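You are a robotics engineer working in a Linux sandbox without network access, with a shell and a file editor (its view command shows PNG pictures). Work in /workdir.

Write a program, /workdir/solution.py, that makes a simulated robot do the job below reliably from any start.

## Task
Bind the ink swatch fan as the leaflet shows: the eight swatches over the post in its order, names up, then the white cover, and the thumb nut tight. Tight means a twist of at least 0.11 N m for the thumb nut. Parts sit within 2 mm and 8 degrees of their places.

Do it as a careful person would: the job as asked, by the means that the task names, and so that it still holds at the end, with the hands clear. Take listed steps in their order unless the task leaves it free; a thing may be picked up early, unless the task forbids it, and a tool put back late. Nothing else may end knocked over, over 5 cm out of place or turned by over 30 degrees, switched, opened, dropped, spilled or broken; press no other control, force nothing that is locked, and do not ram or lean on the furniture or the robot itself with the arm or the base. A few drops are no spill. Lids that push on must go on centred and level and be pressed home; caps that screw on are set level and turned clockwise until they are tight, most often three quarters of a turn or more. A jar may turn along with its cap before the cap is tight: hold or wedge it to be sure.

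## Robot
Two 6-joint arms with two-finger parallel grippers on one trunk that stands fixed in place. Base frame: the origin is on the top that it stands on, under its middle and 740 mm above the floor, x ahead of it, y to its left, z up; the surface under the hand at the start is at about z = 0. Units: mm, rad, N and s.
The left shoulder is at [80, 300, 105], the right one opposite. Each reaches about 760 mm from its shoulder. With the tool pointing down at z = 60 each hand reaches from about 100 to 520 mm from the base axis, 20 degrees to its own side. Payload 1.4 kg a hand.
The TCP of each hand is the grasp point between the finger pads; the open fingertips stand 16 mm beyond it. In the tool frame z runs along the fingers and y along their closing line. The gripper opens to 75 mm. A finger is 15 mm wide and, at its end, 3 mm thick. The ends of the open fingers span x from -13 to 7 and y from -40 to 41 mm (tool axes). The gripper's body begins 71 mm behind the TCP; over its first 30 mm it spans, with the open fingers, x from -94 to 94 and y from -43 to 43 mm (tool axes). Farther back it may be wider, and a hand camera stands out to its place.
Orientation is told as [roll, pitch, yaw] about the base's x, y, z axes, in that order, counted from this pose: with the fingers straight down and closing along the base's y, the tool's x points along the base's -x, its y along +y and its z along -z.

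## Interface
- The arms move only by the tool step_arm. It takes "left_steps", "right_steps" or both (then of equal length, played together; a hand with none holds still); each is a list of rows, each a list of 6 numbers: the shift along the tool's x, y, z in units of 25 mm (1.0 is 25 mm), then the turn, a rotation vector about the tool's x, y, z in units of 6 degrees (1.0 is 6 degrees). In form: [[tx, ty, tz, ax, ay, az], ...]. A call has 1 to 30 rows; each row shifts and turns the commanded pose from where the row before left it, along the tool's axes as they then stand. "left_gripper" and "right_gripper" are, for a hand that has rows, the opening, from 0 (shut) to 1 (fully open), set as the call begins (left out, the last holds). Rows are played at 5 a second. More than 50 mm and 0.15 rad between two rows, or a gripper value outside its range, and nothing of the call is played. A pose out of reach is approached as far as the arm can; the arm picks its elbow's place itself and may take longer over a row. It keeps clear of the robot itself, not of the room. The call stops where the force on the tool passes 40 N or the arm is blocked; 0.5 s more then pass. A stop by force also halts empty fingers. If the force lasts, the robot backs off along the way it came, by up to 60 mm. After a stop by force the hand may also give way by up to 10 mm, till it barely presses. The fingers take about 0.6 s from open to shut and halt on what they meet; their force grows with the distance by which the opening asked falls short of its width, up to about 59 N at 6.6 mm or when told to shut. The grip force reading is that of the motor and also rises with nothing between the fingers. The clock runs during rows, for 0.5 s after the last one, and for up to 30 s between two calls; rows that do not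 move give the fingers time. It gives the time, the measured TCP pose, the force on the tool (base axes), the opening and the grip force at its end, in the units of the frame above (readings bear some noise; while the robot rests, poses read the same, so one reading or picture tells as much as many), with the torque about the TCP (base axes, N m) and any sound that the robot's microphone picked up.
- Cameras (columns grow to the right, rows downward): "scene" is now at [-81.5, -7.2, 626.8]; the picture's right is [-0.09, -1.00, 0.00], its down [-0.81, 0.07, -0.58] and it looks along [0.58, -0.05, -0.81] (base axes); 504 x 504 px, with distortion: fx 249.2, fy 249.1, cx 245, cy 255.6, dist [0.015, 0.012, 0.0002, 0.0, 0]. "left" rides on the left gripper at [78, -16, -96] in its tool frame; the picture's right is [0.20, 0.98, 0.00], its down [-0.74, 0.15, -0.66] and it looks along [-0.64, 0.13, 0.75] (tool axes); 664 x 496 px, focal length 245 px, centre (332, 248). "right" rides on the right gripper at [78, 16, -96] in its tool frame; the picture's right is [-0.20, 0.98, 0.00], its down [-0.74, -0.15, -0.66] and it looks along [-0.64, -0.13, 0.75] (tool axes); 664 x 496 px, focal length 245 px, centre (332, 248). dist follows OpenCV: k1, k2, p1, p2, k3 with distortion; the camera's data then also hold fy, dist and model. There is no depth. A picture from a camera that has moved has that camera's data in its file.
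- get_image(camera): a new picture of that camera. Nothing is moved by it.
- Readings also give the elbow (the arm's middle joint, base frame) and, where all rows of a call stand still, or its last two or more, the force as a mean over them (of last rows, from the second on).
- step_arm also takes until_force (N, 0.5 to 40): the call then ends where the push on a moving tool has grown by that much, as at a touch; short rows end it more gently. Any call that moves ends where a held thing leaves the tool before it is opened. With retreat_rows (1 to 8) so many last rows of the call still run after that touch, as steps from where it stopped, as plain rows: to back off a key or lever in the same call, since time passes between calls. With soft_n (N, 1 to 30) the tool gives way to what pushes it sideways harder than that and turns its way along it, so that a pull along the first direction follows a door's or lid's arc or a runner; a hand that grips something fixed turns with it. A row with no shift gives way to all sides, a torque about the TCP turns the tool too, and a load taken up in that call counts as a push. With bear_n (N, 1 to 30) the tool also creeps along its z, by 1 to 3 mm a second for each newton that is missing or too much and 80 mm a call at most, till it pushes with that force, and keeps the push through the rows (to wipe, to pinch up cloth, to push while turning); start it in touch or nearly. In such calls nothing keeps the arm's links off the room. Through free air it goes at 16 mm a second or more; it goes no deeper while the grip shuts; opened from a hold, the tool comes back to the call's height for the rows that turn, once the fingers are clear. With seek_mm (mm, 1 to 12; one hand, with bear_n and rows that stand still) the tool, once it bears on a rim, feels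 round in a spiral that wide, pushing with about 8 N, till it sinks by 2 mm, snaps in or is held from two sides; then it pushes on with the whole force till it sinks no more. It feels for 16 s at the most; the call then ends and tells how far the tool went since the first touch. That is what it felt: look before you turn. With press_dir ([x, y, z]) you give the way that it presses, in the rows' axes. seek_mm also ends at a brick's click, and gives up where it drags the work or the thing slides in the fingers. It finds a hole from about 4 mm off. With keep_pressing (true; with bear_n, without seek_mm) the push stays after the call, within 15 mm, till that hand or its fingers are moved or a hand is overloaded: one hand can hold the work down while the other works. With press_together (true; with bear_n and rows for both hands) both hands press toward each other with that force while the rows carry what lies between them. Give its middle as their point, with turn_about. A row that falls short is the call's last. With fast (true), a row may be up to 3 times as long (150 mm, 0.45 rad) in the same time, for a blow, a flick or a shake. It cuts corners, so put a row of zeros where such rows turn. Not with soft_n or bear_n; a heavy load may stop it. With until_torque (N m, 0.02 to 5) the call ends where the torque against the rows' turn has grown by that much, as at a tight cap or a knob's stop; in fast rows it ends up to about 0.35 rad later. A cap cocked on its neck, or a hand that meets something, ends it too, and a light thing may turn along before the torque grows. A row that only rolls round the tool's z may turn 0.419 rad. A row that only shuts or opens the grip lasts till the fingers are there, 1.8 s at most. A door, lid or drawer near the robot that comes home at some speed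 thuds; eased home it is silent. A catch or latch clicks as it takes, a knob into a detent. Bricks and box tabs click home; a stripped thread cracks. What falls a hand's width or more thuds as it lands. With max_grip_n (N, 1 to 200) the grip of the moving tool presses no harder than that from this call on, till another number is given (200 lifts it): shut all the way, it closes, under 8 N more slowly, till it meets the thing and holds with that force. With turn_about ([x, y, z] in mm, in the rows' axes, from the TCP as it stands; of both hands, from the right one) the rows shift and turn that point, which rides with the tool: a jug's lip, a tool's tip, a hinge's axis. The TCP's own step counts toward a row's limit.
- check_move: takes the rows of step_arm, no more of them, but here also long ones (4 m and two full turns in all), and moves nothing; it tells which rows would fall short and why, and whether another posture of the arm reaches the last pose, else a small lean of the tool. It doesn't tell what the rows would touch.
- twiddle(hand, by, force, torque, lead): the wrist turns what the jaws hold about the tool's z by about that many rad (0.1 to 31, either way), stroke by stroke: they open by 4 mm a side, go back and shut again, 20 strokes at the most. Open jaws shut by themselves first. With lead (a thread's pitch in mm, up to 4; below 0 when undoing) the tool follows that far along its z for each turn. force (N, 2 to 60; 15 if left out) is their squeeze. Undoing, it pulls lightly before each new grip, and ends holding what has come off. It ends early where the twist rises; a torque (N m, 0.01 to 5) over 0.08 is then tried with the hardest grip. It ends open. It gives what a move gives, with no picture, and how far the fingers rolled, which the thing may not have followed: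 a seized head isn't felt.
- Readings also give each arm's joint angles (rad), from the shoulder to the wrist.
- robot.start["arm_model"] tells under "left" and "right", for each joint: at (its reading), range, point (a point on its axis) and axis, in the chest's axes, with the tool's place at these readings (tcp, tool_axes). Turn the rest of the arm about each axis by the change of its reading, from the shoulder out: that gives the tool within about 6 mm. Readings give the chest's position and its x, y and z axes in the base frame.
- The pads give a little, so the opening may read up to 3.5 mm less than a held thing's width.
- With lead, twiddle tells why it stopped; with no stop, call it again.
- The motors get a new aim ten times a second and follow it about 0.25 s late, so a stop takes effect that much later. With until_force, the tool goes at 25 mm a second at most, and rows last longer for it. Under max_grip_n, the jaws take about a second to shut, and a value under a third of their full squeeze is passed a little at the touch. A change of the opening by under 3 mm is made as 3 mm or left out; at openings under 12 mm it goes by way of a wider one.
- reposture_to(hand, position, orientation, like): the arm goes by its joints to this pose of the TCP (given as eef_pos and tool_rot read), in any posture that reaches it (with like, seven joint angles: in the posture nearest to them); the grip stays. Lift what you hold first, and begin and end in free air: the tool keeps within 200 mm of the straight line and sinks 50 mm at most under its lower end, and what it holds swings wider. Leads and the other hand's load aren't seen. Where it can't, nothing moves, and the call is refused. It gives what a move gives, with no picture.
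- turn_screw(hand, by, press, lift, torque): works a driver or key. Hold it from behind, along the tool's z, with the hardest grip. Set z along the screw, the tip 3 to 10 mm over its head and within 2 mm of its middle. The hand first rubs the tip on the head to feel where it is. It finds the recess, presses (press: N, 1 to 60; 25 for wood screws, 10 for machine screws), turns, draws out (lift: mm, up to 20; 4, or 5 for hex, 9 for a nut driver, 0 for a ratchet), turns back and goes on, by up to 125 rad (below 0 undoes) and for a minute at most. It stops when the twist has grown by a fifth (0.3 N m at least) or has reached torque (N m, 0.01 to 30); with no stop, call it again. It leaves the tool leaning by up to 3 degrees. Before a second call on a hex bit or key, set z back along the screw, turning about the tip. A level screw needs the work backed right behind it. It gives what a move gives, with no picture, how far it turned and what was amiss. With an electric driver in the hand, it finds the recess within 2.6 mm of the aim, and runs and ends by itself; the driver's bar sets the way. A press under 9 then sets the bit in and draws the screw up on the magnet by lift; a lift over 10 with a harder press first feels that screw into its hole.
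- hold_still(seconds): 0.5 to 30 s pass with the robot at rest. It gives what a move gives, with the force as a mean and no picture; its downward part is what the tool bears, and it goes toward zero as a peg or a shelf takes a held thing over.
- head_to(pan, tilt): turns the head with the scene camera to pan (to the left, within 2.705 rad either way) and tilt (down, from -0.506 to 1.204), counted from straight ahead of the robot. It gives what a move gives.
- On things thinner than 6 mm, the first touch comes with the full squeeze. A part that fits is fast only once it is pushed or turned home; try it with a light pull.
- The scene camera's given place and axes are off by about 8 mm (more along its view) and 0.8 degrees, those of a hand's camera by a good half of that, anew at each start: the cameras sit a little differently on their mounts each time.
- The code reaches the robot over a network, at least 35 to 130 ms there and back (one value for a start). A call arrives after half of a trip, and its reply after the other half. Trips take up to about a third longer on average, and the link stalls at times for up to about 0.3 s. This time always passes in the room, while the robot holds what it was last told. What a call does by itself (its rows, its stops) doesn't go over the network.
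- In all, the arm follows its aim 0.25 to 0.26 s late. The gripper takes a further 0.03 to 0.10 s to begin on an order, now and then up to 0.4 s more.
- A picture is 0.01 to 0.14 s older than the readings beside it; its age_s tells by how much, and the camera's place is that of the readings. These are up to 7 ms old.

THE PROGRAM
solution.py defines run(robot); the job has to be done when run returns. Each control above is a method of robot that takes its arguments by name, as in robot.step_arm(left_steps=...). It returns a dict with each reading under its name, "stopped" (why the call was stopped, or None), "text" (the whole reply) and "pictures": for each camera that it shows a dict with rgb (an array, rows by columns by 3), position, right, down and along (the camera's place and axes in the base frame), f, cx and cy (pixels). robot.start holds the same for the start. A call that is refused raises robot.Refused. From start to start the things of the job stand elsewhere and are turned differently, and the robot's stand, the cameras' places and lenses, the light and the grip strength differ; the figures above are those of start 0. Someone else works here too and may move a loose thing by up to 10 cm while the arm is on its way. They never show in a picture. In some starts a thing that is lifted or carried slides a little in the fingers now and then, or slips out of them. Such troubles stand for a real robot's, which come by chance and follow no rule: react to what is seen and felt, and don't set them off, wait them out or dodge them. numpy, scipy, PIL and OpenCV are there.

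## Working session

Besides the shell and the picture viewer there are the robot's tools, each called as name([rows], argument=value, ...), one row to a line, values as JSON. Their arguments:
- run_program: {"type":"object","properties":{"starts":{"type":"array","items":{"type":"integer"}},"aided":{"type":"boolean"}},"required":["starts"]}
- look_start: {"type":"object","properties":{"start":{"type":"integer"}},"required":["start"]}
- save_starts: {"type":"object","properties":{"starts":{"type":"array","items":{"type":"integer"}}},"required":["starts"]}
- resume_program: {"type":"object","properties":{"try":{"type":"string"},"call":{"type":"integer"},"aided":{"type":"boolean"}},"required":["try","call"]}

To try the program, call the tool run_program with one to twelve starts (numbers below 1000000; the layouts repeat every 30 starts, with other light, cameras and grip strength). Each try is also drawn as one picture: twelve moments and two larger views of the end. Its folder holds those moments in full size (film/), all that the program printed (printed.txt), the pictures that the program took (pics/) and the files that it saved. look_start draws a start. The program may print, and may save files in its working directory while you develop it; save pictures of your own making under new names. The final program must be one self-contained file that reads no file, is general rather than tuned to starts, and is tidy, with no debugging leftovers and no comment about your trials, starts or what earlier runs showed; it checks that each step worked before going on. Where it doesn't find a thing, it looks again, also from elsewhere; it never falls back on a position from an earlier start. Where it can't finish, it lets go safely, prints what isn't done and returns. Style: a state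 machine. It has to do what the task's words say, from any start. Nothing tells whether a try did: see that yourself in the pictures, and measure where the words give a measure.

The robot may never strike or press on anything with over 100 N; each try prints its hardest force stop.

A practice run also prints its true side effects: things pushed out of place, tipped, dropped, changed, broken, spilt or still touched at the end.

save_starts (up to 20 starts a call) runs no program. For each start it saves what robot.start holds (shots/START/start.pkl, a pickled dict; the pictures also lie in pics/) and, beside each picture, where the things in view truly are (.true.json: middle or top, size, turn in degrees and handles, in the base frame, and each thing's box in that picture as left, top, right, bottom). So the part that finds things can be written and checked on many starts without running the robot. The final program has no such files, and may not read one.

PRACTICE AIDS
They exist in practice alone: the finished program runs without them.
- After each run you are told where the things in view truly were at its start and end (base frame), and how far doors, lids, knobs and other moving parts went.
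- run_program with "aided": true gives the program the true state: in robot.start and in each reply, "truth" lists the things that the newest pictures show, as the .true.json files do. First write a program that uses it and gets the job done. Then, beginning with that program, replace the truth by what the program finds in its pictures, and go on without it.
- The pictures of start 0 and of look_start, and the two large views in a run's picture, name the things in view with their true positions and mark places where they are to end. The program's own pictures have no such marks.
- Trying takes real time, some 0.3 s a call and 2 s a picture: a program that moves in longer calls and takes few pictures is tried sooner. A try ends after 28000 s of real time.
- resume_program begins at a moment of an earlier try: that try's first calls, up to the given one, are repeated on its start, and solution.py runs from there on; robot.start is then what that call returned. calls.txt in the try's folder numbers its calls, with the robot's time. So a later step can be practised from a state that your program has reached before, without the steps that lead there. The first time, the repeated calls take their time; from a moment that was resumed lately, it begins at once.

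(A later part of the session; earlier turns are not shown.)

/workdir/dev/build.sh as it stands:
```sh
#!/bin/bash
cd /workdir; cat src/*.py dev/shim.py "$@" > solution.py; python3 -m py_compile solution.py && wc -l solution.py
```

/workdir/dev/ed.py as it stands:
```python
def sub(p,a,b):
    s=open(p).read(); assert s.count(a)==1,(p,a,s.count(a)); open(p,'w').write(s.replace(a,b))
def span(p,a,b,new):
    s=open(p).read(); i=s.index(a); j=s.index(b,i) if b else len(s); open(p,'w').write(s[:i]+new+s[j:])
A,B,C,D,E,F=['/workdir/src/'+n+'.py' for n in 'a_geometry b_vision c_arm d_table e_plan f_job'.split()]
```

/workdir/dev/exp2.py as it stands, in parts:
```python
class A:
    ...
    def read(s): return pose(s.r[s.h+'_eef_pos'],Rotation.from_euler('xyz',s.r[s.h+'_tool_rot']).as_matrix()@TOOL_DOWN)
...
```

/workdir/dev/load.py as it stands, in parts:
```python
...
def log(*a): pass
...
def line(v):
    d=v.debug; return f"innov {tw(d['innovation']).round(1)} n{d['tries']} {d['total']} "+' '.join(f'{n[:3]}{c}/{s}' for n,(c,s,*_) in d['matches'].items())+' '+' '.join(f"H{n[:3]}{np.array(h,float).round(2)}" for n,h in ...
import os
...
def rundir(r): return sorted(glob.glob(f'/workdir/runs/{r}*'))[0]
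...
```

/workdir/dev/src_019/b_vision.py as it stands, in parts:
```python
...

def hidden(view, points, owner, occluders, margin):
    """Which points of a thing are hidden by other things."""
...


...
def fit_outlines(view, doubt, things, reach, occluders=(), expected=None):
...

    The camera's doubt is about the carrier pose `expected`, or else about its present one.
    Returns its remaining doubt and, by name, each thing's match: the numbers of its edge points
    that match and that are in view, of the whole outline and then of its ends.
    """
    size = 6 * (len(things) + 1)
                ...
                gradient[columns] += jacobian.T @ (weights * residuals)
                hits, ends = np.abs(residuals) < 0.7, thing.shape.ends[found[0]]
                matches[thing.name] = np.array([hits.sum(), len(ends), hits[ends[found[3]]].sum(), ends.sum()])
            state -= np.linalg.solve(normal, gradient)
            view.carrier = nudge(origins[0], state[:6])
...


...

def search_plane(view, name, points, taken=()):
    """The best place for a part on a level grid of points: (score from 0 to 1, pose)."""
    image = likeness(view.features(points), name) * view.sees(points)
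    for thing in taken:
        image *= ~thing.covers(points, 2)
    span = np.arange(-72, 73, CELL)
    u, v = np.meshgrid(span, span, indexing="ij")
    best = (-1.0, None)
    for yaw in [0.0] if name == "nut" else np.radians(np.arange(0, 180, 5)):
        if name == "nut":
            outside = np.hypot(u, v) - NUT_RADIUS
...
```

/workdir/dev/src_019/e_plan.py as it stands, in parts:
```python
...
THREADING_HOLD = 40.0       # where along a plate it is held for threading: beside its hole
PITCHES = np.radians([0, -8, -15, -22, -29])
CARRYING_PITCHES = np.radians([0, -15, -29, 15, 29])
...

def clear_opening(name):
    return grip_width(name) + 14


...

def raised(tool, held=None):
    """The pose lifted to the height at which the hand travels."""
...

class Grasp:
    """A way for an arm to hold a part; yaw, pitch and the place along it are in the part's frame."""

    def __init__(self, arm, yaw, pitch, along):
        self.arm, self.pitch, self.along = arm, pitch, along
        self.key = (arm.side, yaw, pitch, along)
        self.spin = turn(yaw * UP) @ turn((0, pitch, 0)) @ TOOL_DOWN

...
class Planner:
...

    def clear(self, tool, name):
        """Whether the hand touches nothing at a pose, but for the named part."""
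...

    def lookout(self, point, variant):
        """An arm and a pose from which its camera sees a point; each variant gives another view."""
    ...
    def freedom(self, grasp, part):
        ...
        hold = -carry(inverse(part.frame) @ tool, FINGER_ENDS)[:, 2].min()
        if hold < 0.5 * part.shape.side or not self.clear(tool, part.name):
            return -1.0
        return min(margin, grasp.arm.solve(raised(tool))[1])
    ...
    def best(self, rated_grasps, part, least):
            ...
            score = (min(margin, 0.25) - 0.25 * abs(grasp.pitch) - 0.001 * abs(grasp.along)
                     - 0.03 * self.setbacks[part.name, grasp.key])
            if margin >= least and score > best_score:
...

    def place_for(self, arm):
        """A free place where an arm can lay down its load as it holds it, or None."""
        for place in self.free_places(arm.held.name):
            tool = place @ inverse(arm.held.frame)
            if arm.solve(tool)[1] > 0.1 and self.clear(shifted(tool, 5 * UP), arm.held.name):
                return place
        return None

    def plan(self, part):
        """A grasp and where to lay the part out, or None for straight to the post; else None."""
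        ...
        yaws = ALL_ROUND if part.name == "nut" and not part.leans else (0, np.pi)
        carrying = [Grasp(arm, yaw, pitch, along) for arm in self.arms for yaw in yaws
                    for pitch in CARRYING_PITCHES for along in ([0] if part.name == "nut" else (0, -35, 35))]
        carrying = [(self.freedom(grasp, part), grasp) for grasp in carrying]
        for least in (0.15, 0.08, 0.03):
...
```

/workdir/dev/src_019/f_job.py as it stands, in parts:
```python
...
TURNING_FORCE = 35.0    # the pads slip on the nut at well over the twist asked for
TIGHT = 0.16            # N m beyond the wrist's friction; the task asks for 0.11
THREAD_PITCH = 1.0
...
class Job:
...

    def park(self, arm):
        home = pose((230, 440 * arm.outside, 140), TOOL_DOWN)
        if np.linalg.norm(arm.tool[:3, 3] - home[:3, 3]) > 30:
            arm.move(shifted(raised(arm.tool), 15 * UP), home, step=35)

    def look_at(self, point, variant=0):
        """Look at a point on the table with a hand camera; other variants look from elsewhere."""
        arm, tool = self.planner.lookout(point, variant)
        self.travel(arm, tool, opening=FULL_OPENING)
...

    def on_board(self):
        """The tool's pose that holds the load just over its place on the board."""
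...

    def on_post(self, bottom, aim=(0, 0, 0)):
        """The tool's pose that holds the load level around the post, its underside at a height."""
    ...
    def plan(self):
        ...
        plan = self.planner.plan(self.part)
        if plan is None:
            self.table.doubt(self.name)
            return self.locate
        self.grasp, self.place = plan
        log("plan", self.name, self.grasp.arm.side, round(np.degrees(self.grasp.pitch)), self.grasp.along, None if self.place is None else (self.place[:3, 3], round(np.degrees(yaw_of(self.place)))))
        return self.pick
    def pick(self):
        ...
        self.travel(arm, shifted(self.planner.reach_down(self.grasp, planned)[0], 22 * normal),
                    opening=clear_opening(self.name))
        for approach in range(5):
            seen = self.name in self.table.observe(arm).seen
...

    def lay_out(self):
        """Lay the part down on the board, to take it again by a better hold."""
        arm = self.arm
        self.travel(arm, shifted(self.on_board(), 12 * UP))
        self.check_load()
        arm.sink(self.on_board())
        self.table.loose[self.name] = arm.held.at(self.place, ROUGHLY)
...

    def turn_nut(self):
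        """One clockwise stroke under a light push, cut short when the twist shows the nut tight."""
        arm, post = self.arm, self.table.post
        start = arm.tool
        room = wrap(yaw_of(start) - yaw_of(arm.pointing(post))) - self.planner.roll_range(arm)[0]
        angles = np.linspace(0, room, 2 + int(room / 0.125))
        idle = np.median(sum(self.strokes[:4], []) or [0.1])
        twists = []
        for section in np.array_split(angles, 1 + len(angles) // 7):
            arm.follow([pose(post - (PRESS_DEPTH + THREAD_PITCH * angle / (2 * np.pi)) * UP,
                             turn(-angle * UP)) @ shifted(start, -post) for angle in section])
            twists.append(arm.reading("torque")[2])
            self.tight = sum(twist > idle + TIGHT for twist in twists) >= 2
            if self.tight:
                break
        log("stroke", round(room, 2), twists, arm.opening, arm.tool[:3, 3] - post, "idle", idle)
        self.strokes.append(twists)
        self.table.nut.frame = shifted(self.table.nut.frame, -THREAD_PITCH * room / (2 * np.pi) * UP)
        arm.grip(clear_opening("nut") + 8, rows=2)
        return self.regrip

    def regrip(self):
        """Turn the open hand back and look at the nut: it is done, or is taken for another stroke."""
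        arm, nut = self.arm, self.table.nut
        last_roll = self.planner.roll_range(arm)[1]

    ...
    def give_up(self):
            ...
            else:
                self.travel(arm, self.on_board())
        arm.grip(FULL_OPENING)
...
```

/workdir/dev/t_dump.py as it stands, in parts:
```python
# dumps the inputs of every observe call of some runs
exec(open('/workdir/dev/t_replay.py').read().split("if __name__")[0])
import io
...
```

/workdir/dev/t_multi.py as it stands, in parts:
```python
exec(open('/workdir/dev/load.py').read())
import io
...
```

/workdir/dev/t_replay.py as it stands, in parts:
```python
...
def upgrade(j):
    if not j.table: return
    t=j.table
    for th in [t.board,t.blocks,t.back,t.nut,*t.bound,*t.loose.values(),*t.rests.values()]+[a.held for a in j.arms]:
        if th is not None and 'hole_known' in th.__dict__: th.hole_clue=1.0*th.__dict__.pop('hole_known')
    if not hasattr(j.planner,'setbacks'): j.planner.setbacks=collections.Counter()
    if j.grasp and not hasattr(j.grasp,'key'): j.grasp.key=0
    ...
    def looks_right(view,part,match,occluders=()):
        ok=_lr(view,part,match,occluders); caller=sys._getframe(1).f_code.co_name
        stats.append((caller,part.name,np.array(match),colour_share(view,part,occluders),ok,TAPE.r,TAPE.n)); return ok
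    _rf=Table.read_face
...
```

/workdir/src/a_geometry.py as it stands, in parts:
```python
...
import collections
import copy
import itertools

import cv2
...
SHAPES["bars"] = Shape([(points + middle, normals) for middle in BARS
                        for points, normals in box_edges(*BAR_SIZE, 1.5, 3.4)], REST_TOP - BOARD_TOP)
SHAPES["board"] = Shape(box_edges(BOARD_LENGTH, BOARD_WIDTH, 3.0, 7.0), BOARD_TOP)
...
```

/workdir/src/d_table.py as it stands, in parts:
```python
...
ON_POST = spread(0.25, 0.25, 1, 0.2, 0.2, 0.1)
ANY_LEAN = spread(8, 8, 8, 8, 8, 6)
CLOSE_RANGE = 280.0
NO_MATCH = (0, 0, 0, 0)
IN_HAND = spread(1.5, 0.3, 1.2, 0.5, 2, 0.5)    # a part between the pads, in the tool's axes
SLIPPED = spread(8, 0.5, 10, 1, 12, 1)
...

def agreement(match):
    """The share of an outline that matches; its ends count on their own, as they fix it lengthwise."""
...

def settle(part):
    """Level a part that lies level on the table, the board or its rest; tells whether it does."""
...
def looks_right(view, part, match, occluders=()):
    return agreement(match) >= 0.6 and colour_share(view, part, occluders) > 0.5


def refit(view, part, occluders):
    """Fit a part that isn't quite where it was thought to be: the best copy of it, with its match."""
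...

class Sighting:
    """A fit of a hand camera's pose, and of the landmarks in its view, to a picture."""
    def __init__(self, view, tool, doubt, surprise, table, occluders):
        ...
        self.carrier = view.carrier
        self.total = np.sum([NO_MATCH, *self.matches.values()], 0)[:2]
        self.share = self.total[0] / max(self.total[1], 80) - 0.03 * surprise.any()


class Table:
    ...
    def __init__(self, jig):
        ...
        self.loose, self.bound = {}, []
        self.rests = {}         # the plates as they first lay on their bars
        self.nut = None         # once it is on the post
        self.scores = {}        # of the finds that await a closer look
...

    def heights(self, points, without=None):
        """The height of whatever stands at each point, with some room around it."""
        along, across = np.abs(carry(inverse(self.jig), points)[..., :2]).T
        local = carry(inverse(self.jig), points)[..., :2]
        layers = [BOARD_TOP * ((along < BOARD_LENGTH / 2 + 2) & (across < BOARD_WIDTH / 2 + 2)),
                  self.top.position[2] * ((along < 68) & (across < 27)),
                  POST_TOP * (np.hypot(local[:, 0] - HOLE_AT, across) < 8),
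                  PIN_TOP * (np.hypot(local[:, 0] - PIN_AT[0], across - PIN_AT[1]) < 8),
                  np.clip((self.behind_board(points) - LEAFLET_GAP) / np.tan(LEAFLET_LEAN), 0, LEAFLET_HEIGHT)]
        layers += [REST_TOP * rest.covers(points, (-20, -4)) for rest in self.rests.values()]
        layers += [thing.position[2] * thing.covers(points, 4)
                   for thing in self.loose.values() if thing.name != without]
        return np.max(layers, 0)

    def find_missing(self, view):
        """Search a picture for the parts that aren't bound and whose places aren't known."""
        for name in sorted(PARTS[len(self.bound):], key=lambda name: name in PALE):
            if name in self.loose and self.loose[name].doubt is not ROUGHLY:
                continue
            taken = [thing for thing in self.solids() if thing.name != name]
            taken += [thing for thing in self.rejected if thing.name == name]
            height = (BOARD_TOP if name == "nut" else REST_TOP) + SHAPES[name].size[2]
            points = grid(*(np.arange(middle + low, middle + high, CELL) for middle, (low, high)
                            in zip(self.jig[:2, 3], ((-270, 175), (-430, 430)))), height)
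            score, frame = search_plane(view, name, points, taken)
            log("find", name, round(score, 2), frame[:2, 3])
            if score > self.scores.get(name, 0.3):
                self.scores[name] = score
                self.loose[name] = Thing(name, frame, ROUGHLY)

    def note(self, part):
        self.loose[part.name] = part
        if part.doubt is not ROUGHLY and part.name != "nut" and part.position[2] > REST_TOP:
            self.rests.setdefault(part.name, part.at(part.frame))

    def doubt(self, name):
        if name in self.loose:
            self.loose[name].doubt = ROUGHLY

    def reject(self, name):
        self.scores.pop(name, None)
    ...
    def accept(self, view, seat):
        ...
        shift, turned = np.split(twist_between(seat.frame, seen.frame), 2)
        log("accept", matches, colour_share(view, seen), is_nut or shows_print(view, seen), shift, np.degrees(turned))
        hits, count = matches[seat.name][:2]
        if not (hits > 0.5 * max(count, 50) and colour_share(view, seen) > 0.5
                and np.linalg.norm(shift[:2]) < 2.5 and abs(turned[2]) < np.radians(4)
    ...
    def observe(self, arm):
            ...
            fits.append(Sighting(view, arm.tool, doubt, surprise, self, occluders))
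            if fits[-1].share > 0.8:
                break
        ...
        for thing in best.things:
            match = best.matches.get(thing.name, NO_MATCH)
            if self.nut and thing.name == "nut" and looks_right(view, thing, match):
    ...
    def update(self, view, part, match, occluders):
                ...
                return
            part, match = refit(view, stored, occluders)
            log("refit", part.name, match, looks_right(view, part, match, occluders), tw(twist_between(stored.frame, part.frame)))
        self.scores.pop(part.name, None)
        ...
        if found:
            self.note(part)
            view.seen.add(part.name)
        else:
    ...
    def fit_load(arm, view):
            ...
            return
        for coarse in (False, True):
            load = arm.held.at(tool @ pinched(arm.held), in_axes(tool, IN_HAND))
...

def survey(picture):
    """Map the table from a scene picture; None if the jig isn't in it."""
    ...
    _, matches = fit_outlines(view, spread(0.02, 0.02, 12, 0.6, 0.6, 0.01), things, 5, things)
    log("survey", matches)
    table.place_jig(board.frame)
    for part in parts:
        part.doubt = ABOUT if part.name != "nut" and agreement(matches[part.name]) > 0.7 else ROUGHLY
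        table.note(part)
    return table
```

```bash
cd /workdir && python3 - <<'EOF'
exec(open('dev/ed.py').read())
# bars: top edges only
sub(A,"box_edges(*BAR_SIZE, 1.5, 3.4)], REST_TOP - BOARD_TOP)","box_edges(*BAR_SIZE, 1.5, 3.4)], 0.0)")
# matches with the bore
sub(B,'''    Returns its remaining doubt and, by name, each thing's match: the numbers of its edge points
    that match and that are in view, of the whole outline and then of its ends.
''','''    Returns its remaining doubt and, by name, each thing's Match.
''')
sub(B,'''                hits, ends = np.abs(residuals) < 0.7, thing.shape.ends[found[0]]
                matches[thing.name] = np.array([hits.sum(), len(ends), hits[ends[found[3]]].sum(), ends.sum()])
''','''                matches[thing.name] = Match(thing.shape, found[0], found[0][found[3]][np.abs(residuals) < 0.7])
''')
sub(B,'''def hidden(view, points''','''class Match:
    """How well an outline fits a picture, from its points that are in view and that lie on an edge."""

    def __init__(self, shape, in_view=(), hits=()):
        in_view, hits = np.array(in_view, int), np.array(hits, int)
        self.hits, self.count = len(hits), len(in_view)
        self.shows_bore = (~shape.rim[hits]).sum() >= 10
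        # The ends count on their own, as only they fix an outline lengthwise.
        self.agreement = min(self.hits / max(self.count, 40),
                             0.1 + shape.ends[hits].sum() / max(shape.ends[in_view].sum(), 10))


def hidden(view, points''')
span(D,'def agreement(match)','def settle','')
sub(D,'NO_MATCH = (0, 0, 0, 0)\n','')
sub(D,'return agreement(match) >= 0.6 and','return match.agreement >= 0.6 and')
span(D,'def refit(view','class Sighting','''def refit(view, part, guesses, occluders):
    """Fit a part from several guesses at its pose and doubt: the best copy of it, with its match."""
    fits = []
    for frame, doubt in guesses:
        trial = part.at(frame, doubt)
        match_colours(view, [trial], doubt, False, occluders)
        fits.append((trial, fit_outlines(view, FIXED, [trial], 5, occluders)[1][part.name]))
        if fits[-1][1].agreement > 0.8:
            break
    return max(fits, key=lambda fit: fit[1].agreement)


''')
sub(D,'''        self.total = np.sum([NO_MATCH, *self.matches.values()], 0)[:2]
        self.share = self.total[0] / max(self.total[1], 80) - 0.03 * surprise.any()
''','''        self.total = hits, count = np.sum([(0, 0)] + [(match.hits, match.count) for match in self.matches.values()], 0)
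        self.share = hits / max(count, 80) - 0.03 * surprise.any()
''')
sub(D,"        self.rests = {}         # the plates as they first lay on their bars\n","")
span(D,'    def heights(self','    def doubt(self','''    def heights(self, points, without=None):
        """The height of whatever stands at each point, with some room around it."""
        local = carry(inverse(self.jig), points)[..., :2]
        along, across = np.abs(local).T
        layers = [BOARD_TOP * ((along < BOARD_LENGTH / 2 + 2) & (across < BOARD_WIDTH / 2 + 2)),
                  REST_TOP * (np.abs(local[:, None] - BARS) < BAR_SIZE / 2 + 2).all(2).any(1),
                  REST_TOP * ((np.abs(along - 55) < 12) & (across < 26)),
                  self.top.position[2] * ((along < 62) & (across < 21)),
                  POST_TOP * (np.hypot(local[:, 0] - HOLE_AT, across) < 7),
                  PIN_TOP * (np.hypot(local[:, 0] - PIN_AT[0], across - PIN_AT[1]) < 7),
                  np.clip((self.behind_board(points) - LEAFLET_GAP) / np.tan(LEAFLET_LEAN), 0, LEAFLET_HEIGHT)]
        layers += [thing.position[2] * thing.covers(points, 3)
                   for thing in self.loose.values() if thing.name != without]
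        return np.max(layers, 0)

    def search(self, view, name, middle, reach, height):
        """The best place in a picture for a level part near a point: (score from 0 to 1, pose)."""
        points = grid(*(np.arange(at - span, at + span, CELL) for at, span in zip(middle, reach)), height)
        others = [thing for thing in self.solids() if thing.name != name]
        return search_plane(view, name, points, others + [thing for thing in self.rejected if thing.name == name])

    def find_missing(self, view):
        """Search a picture for the parts that aren't bound and whose places aren't known."""
        for name in sorted(PARTS[len(self.bound):], key=lambda name: name in PALE):
            if name in self.loose and self.loose[name].doubt is not ROUGHLY:
                continue
            height = (BOARD_TOP if name == "nut" else REST_TOP) + SHAPES[name].size[2]
            score, frame = self.search(view, name, self.jig[:2, 3] - (48, 0), (222, 430), height)
            log("find", name, round(score, 2), frame[:2, 3])
            if score > self.scores.get(name, 0.3):
                self.scores[name] = score
                self.loose[name] = Thing(name, frame, ROUGHLY)

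    def guesses(self, view, part):
        """Poses, with their doubts, at which a part may lie if it isn't quite where it was thought."""
        for floor in (BOARD_TOP, REST_TOP, 0):
            yield flat_pose(*part.position[:2], floor + part.shape.size[2], yaw_of(part.frame)), lying(8, 6)
        yield part.frame, spread(8, 8, 8, 8, 8, 6)
        if part.name == PARTS[len(self.bound)] != "nut":
            for height in (BOARD_TOP + 6, REST_TOP + 6, POST_TOP - 10):
                score, frame = self.search(view, part.name, part.position, (90, 90), height)
                if score > 0.2:
                    frame = frame if frame[:2, 0] @ part.frame[:2, 0] > 0 else frame @ HALF_TURN
                    yield frame, in_axes(frame, spread(6, 5, 6, 18, 10, 6))

''')
sub(D,'''        hits, count = matches[seat.name][:2]
        if not (hits > 0.5 * max(count, 50) and''','''        match = matches[seat.name]
        if not (match.hits > 0.5 * max(match.count, 50) and''')
sub(D,'log("accept", matches,','log("accept", matches[seat.name].hits, matches[seat.name].count,')
sub(D,"fits[-1].share > 0.8","fits[-1].share > 0.9")
sub(D,"best.matches.get(thing.name, NO_MATCH)","best.matches.get(thing.name, Match(thing.shape))")
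sub(D,"part, match = refit(view, stored, occluders)","part, match = refit(view, stored, self.guesses(view, stored), occluders)")
sub(D,'log("refit", part.name, match,','log("refit", part.name, match.hits, match.count, round(match.agreement, 2),')
sub(D,'ANY_LEAN = spread(8, 8, 8, 8, 8, 6)\n','')
sub(D,'''            self.note(part)
            view.seen''','''            self.loose[part.name] = part
            view.seen''')
span(D,'        for coarse in (False, True):','def survey','''        expected = tool @ pinched(arm.held)

        def fit(frame, reach):
            load = arm.held.at(frame, in_axes(tool, IN_HAND))
            return load, fit_outlines(close, FIXED, [load], reach)[1][load.name]

        for slipped in (False, True):
            guess = arm.held.at(expected)
            if slipped:
                match_colours(close, [guess], in_axes(tool, SLIPPED), False)
            load, match = fit(guess.frame, 5)
            if not match.shows_bore:
                # A plate's end has an upper and a lower edge; the hole tells which one was matched.
                for other in [fit(load.frame @ pose((along, 0, 0)), 2) for along in (-2.5, 2.5)]:
                    if other[1].shows_bore and other[1].hits > match.hits - 4:
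                        load, match = other
            view.load_match = match.hits, match.count, bool(match.shows_bore), round(float(colour_share(close, load)), 2)
            if looks_right(close, load, match):
                arm.held.frame = inverse(close.carrier) @ load.frame
                view.seen.add("load")
                return


''')
sub(D,'''    log("survey", matches)
''','')
sub(D,'''agreement(matches[part.name]) > 0.7 else ROUGHLY
        table.note(part)''','''matches[part.name].agreement > 0.7 else ROUGHLY
        table.loose[part.name] = part''')
# search: what another thing covers is left out only where it shows that thing's colour
span(B,'def search_plane','    span = np.arange(-72','''def search_plane(view, name, points, taken=()):
    """The best place for a part on a level grid of points: (score from 0 to 1, pose).

    The places of the things taken count only where the part's colour lies on top of them.
    """
    features = view.features(points)
    image = likeness(features, name) * view.sees(points)
    for thing in taken:
        image *= ~thing.covers(points, 2) | (mismatch(features, thing.name) > mismatch(features, name) + 6)
''')

# ---- planner
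span(E,'def clear_opening','def raised','''def clear_opening(name, play=PLAY):
    return grip_width(name) + play


@functools.lru_cache(maxsize=None)
def gripper_points(width, opening):
    """Points on the gripper's underside, from shut on a width to an opening."""
    fingers = [(x, side * y, z) for z in np.arange(16, -63, -6.0) for side in (1, -1)
               for x in np.linspace(-4.2 - 0.9 * (16 - z), 7 + 0.1 * (16 - z), 2 + int((16 - z) / 8))
               for y in (width / 2 + 1, opening / 2 + 3 + 0.25 * (16 - z))]
    body = grid(np.linspace(-98, 98, 17), np.linspace(-66, 66, 12), -60).reshape(-1, 3)
    return np.vstack([fingers, body])


''')
sub(A,"import copy\n","import copy\nimport functools\n")
sub(E,"PITCHES = np.radians([0, -8","PLAY, TIGHT_PLAY = 14.0, 7.0    # by how much the fingers open beyond a part\nSHOVING_OPENING, SHOVE = 14.0, 35.0\nPITCHES = np.radians([0, -8")
sub(E,'''    def __init__(self, arm, yaw, pitch, along):
        self.arm, self.pitch, self.along = arm, pitch, along
        self.key = (arm.side, yaw, pitch, along)
''','''    def __init__(self, arm, yaw, pitch, along, play=PLAY):
        self.arm, self.pitch, self.along, self.play = arm, pitch, along, play
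        self.key = (arm.side, yaw, pitch, along, play)
''')
span(E,'    def clear(self','    def lookout','''    def clear(self, tool, name, opening=None):
        """Whether the hand touches nothing at a pose, but for the named part."""
        opening = opening or clear_opening(name)
        points = carry(tool, gripper_points(min(grip_width(name), opening), opening))
        return (points[:, 2] > self.table.heights(points, name) - 1.5).all()

''')
sub(E,"or not self.clear(tool, part.name):\n","or not self.clear(tool, part.name, clear_opening(part.name, grasp.play)):\n")
sub(E,'''                     - 0.03 * self.setbacks[part.name, grasp.key])''','''                     + 0.02 * grasp.play - 0.03 * self.setbacks[part.name, grasp.key])''')
span(E,'    def place_for(self','    def plan(self','''    def place_for(self, arm):
        """A free place where an arm can lay down its load as it holds it, or None."""
        for place in self.free_places(arm.held.name):
            tool = setting_down(arm.held, place)
            if arm.solve(tool)[1] > 0.1 and self.clear(tool, arm.held.name):
                return place
        return None

''')
sub(E,'''class Grasp:''','''def setting_down(held, place):
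    """The tool's pose that holds a part just over its place on the board."""
    tool = place @ inverse(held.frame)
    return shifted(tool, max(BOARD_TOP + 1 - carry(tool, FINGER_ENDS)[:, 2].min(), 0) * UP)


class Grasp:''')
sub(E,'''        carrying = [Grasp(arm, yaw, pitch, along) for arm in self.arms for yaw in yaws
                    for pitch in CARRYING_PITCHES for along in ([0] if part.name == "nut" else (0, -35, 35))]
''','''        holds = [0] if part.name == "nut" else (0, -20, 20, -35, 35, -49, 49)
        carrying = [Grasp(*choice) for choice in itertools.product(
            self.arms, yaws, CARRYING_PITCHES, holds, (PLAY, TIGHT_PLAY))]
''')
open(E,'a').write('''
    def shove(self, part):
        """A way to push a part out of a place where it can't be taken: (arm, from, to), or None."""
        length, width, height = part.shape.size
        outline = carry(part.frame, part.shape.points[part.shape.rim] * (0.9, 0.8, 1) - height * UP)
        before = np.maximum(self.table.heights(outline, part.name) - outline[:, 2], 0)
        options = []
        for index, heading in enumerate(ALL_ROUND[::3]):
            way = turn((yaw_of(part.frame) + heading) * UP)[:, 0]
            swept = [self.table.heights(outline + step * way, part.name) - outline[:, 2] - before
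                     for step in np.linspace(0, SHOVE, 8)]
            if np.max(swept) > 1:
                continue
            back = np.array([np.cos(heading), np.sin(heading), 0])
            rear = carry(part.frame, -back / np.abs(back[:2] / (length / 2, width / 2)).max() - height * UP)
            inwards = -np.linalg.norm((part.position + SHOVE * way - self.table.jig[:3, 3])[:2] + (80, 0)) / 500
            for arm, side, pitch in itertools.product(self.arms, (0, np.pi), PITCHES[::2]):
                spin = turn((yaw_of(part.frame) + heading + side) * UP) @ turn((0, pitch, 0)) @ TOOL_DOWN
                start, end = (pose(rear + step * way - spin @ TIP, spin) for step in (-14, SHOVE - 6))
                start, end = (shifted(tool, (rear[2] - carry(tool, FINGER_ENDS)[:, 2].min()) * UP)
                              for tool in (start, end))
                margin = min(arm.solve(tool)[1] for tool in (raised(start), start, end))
                way_clear = (self.clear(shifted(start, share * (end - start)[:3, 3]), part.name, SHOVING_OPENING)
                             for share in np.linspace(0, 1, 8))
                if margin > 0.05 and all(way_clear):
                    score = min(margin, 0.2) + 0.2 * pitch + inwards - 0.1 * self.setbacks[part.name, index]
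                    options.append((score, index, arm, start, end))
        if not options:
            return None
        _, index, *choice = max(options, key=lambda option: option[0])
        self.setbacks[part.name, index] += 1
        return choice
''')

# ---- job
span(F,'    def park(self','    def look_at','''    def park(self, arm):
        """Raise a hand and draw it back, at most a little beyond its end of the board."""
        beyond = self.table.jig[1, 3] * arm.outside + BOARD_LENGTH / 2 + 130 if self.table else 0
        home = pose((240, np.clip(beyond, 330, 440) * arm.outside, 200), TOOL_DOWN)
        if np.linalg.norm(arm.tool[:3, 3] - home[:3, 3]) > 30:
            arm.move(shifted(raised(arm.tool), 15 * UP), home, step=35)

''')
span(F,'    def on_board(self','    def on_post','')
sub(F,"shifted(self.on_board(), 12 * UP)","shifted(setting_down(arm.held, self.place), 12 * UP)")
sub(F,"arm.sink(self.on_board())","arm.sink(setting_down(arm.held, self.place))")
sub(F,"self.travel(arm, self.on_board())","self.travel(arm, setting_down(arm.held, self.place))")
sub(F,'''        if plan is None:
            self.table.doubt(self.name)
            return self.locate
''','''        if plan is None:
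            return self.shove
''')
sub(F,"self.grasp.along, None if","self.grasp.along, self.grasp.play, None if")
sub(F,'''                    opening=clear_opening(self.name))
        for approach''','''                    opening=clear_opening(self.name, self.grasp.play))
        for approach''')
sub(F,'''    def lay_out(self):''','''    def shove(self):
        """Push a part that can't be taken where it lies towards the open board."""
        way = self.planner.shove(self.part)
        log("shove", way and (way[0].side, way[1][:3, 3], way[2][:3, 3]))
        if way:
            arm, start, end = way
            self.travel(arm, shifted(start, 20 * UP), opening=SHOVING_OPENING)
            self.table.observe(arm)
            arm.arrive(shifted(start, 8 * UP))
            arm.sink(shifted(start, -PRESS_DEPTH * UP))
            arm.move(shifted(end, -PRESS_DEPTH * UP), step=3)
            arm.move(raised(arm.tool))
        if self.part:
            self.part.frame = shifted(self.part.frame, (way[2] - way[1])[:3, 3] * 0.7 if way else 0)
        self.table.doubt(self.name)
        return self.locate

    def lay_out(self):''')
span(F,'    def turn_nut(self','    def regrip','''    def turn_nut(self):
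        """One clockwise stroke under a light push, cut short when the twist shows the nut tight.

        It also ends when the pads begin to roll off a nut that has stopped turning.
        """
        arm, post = self.arm, self.table.post
        start = arm.tool
        room = wrap(yaw_of(start) - yaw_of(arm.pointing(post))) - self.planner.roll_range(arm)[0]
        angles = np.linspace(0, room, 2 + int(room / 0.125))
        idle = np.median(sum(self.strokes[:4], []) or [0.1])
        self.strokes.append([])
        for section in np.array_split(angles, 1 + len(angles) // 7):
            arm.follow([pose(post - (PRESS_DEPTH + THREAD_PITCH * angle / (2 * np.pi)) * UP,
                             turn(-angle * UP)) @ shifted(start, -post) for angle in section])
            self.strokes[-1].append(arm.reading("torque")[2])
            twists = np.array(sum(self.strokes[-3:], [])) - idle
            self.tight = (twists > TIGHT).sum() >= 2
            if self.tight or twists.max() > SNUG and np.linalg.norm((arm.tool - start)[:2, 3]) > 2:
                break
        log("stroke", round(room, 2), self.strokes[-1], arm.opening, arm.tool[:3, 3] - post, "idle", round(idle, 3))
        self.table.nut.frame = shifted(self.table.nut.frame, -THREAD_PITCH * section[-1] / (2 * np.pi) * UP)
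        arm.grip(clear_opening("nut") + 8, rows=2)
        return self.regrip

''')
sub(F,"TIGHT = 0.16            # N m beyond the wrist's friction; the task asks for 0.11","SNUG, TIGHT = 0.09, 0.16    # N m beyond the wrist's friction; the task asks for 0.11")
for p in('dev/shim.py','dev/load.py'):
    sub(p,"f'{n[:3]}{c}/{s}' for n,(c,s,*_) in d['matches'].items()","f'{n[:3]}{m.hits}/{m.count}' for n,m in d['matches'].items()")
sub('dev/t_replay.py',"[t.board,t.blocks,t.back,t.nut,*t.bound,*t.loose.values(),*t.rests.values()]","[t.back,t.nut,*t.bound,*t.loose.values()]")
sub('dev/t_replay.py',"    t=j.table\n","    t=j.table\n    if not hasattr(t,'fixtures'): t.place_jig(t.jig)\n    if j.grasp and not hasattr(j.grasp,'play'): j.grasp.play=14.0\n")
sub('dev/t_replay.py',"np.array(match),","match.agreement,")
EOF
cat > dev/x5.py <<'EOF'
exec(open('/workdir/dev/t_multi.py').read().split("if __name__")[0])
for r in sys.argv[1].split(','):
    FIX={f[5]:f for f in pickle.load(open(rundir(r)+'/log.pkl','rb'))[2]}
    t0=time.time(); N=0; sh=[]
    for n,state,table,arm in cases(r):
        table.place_jig(table.jig); N+=1
        held=arm.held and arm.held.frame.copy()
        v=table.observe(arm); d=v.debug
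        diff=carry(v.carrier,TIP)-carry(nudge(arm.read_pose,FIX[n][2]),TIP); s=d['total'][0]/max(d['total'][1],80); sh.append(s)
        if (np.linalg.norm(diff)>1.3 and state in('thread','lower','regrip','confirm')) or s<0.62 or (arm.held and 'load' not in v.seen): print(r[9:],n,state,diff.round(1),line(v)[:110],getattr(v,'load_match',''),flush=True)
    print(r,N,round(time.time()-t0),'share',np.percentile(sh,[5,25,50,75]))
EOF
(python3 dev/x5.py 019_start0,019_start7,019_start9,019_start15,019_start10,019_start11 > dev/o1.txt 2>&1 &
python3 dev/x5.py 019_start12,019_start13,019_start14,019_start16,019_start17,019_start19 > dev/o2.txt 2>&1; wait); cat dev/o1.txt dev/o2.txt | tr -s ' ' | cut -c1-170
```

```text
0 147 lay_out [0. 0. 0.] innov [ 6.5 -6.8 -1. -0.5 -0.1 -0. ] n2 [155 159] boa42/42 blo46/48 gre67/69 (92, 110, True, 1.0)
019_start0 112 29 share [0.76 0.85 0.89 0.92]
019_start7 116 24 share [0.77 0.85 0.9 0.92]
019_start9 72 19 share [0.76 0.85 0.92 0.95]
019_start15 126 27 share [0.74 0.86 0.9 0.93]
019_start10 120 27 share [0.77 0.85 0.9 0.94]
11 179 pick [-0.7 -0.4 0.4] innov [-0.8 -1.3 -0.1 -0.1 -0. -0.1] n1 [175 185] boa41/41 bar29/39 cov105/105 Hcov[0. 1.31] (84, 110, True, 1.0)
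019_start11 120 26 share [0.72 0.86 0.9 0.93]
019_start12 130 35 share [0.74 0.81 0.86 0.91]
019_start13 129 29 share [0.75 0.85 0.89 0.93]
14 280 confirm [-0.9 1.2 1.6] innov [-0.6 -1.1 -0.8 0.1 -0.1 -0.1] n2 [205 295] boa63/63 blo46/59 bar44/63 gre52/110 
14 311 thread [-0.4 0.3 1.2] innov [-0.3 0.7 0.7 0.1 -0. 0.2] n2 [282 361] boa42/42 blo45/66 bar151/184 cov44/69 (55, 62, True, 1.0)
019_start14 122 25 share [0.75 0.86 0.9 0.93]
019_start16 113 24 share [0.73 0.85 0.88 0.93]
17 321 thread [ 0.1 5.6 -0.2] innov [ 1.5 6.3 -1.6 -0.3 -0.1 -0.1] n2 [355 391] boa72/72 blo30/31 bar164/199 cov89/89 (50, 62, False, 1.0)
17 325 thread [ 0.1 4.5 -0.1] innov [ 0.2 5.2 0.2 -0.5 -0. -0.1] n2 [312 349] boa59/59 blo35/35 bar141/178 cov77/77 (53, 62, False, 1.0)
17 329 thread [ 0.1 5. -0.2] innov [ 0.1 4.9 -0.1 -0.4 0.1 -0.1] n2 [318 353] boa61/61 blo34/35 bar145/179 cov78/78 (52, 62, False, 1.0)
17 332 thread [ 0.1 4.9 -0.2] innov [ 0.3 4.6 -0.1 -0.4 0.1 -0.1] n2 [313 353] boa61/61 blo32/35 bar143/179 cov77/78 (53, 62, False, 1.0)
17 337 thread [ 0. 5.5 -0.1] innov [-0.2 5.5 -0.3 -0.5 0.1 -0.1] n2 [324 352] boa59/59 blo33/35 bar154/180 cov78/78 (54, 62, False, 1.0)
17 340 thread [ 0.1 5.1 -0. ] innov [ 0. 4.8 0. -0.4 0.1 -0.2] n2 [315 351] boa60/60 blo35/35 bar142/178 cov78/78 (51, 62, False, 1.0)
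17 345 thread [ 0.1 5.5 -0.2] innov [ 0.4 5.8 -0.1 -0.5 -0. -0.1] n2 [321 352] boa59/59 blo32/35 bar152/180 cov78/78 (55, 62, True, 1.0)
17 348 thread [ 0.1 5.4 -0.1] innov [ 0.1 5.8 -0.2 -0.5 0.1 -0.2] n2 [315 348] boa59/59 blo35/35 bar143/176 cov78/78 (51, 62, False, 1.0)
17 351 thread [ 0.1 4.9 -0. ] innov [-0.3 5.6 -0.2 -0.4 0.1 -0.1] n2 [321 353] boa62/62 blo35/35 bar146/178 cov78/78 (52, 62, False, 1.0)
17 354 thread [0.1 4.9 0.1] innov [ 0.3 4.9 0.3 -0.6 0. -0.3] n2 [323 352] boa61/61 blo34/35 bar150/178 cov78/78 (51, 62, False, 1.0)
17 358 thread [ 0.1 4.8 -0.1] innov [ 0.1 5. -0.1 -0.3 0.1 -0.2] n2 [314 349] boa62/62 blo34/35 bar139/173 cov79/79 (52, 62, False, 1.0)
17 362 thread [ 0.1 4.6 -0.2] innov [ 0. 4.8 -0.2 -0.5 0. -0.1] n2 [331 353] boa60/61 blo35/35 bar157/178 cov79/79 (55, 62, True, 1.0)
17 365 thread [ 0.1 5.3 -0.2] innov [ 0. 4.9 -0.1 -0.4 0.1 -0.1] n2 [318 349] boa62/62 blo32/34 bar145/174 cov79/79 (48, 62, False, 1.0)
17 369 thread [ 0.1 5.1 -0.2] innov [ 0.4 4.9 -0.4 -0.4 0. -0.1] n2 [318 354] boa59/62 blo34/35 bar146/178 cov79/79 (52, 62, False, 1.0)
17 372 thread [ 0.2 5.4 -0.2] innov [ 0. 5.3 -0.2 -0.4 0.1 -0.3] n2 [317 348] boa59/62 blo32/33 bar147/174 cov79/79 (53, 62, False, 1.0)
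019_start17 147 38 share [0.79 0.86 0.9 0.93]
19 193 thread [ 0.1 0. -0. ] innov [ 0.4 0.4 0.4 0.2 0. -0. ] n2 [197 243] boa74/74 blo49/62 bar50/77 blu19/25 bro5/5 (84, 105, True, 1.0)
19 284 lay_out [ 0.4 -6.4 2.5] innov [ 1.6 -1.5 -1.8 0.6 1. -0.4] n2 [111 233] boa7/24 blo26/29 bar45/100 cov33/80 (52, 62, True, 1.0)
019_start19 125 30 share [0.71 0.82 0.86 0.91]
```

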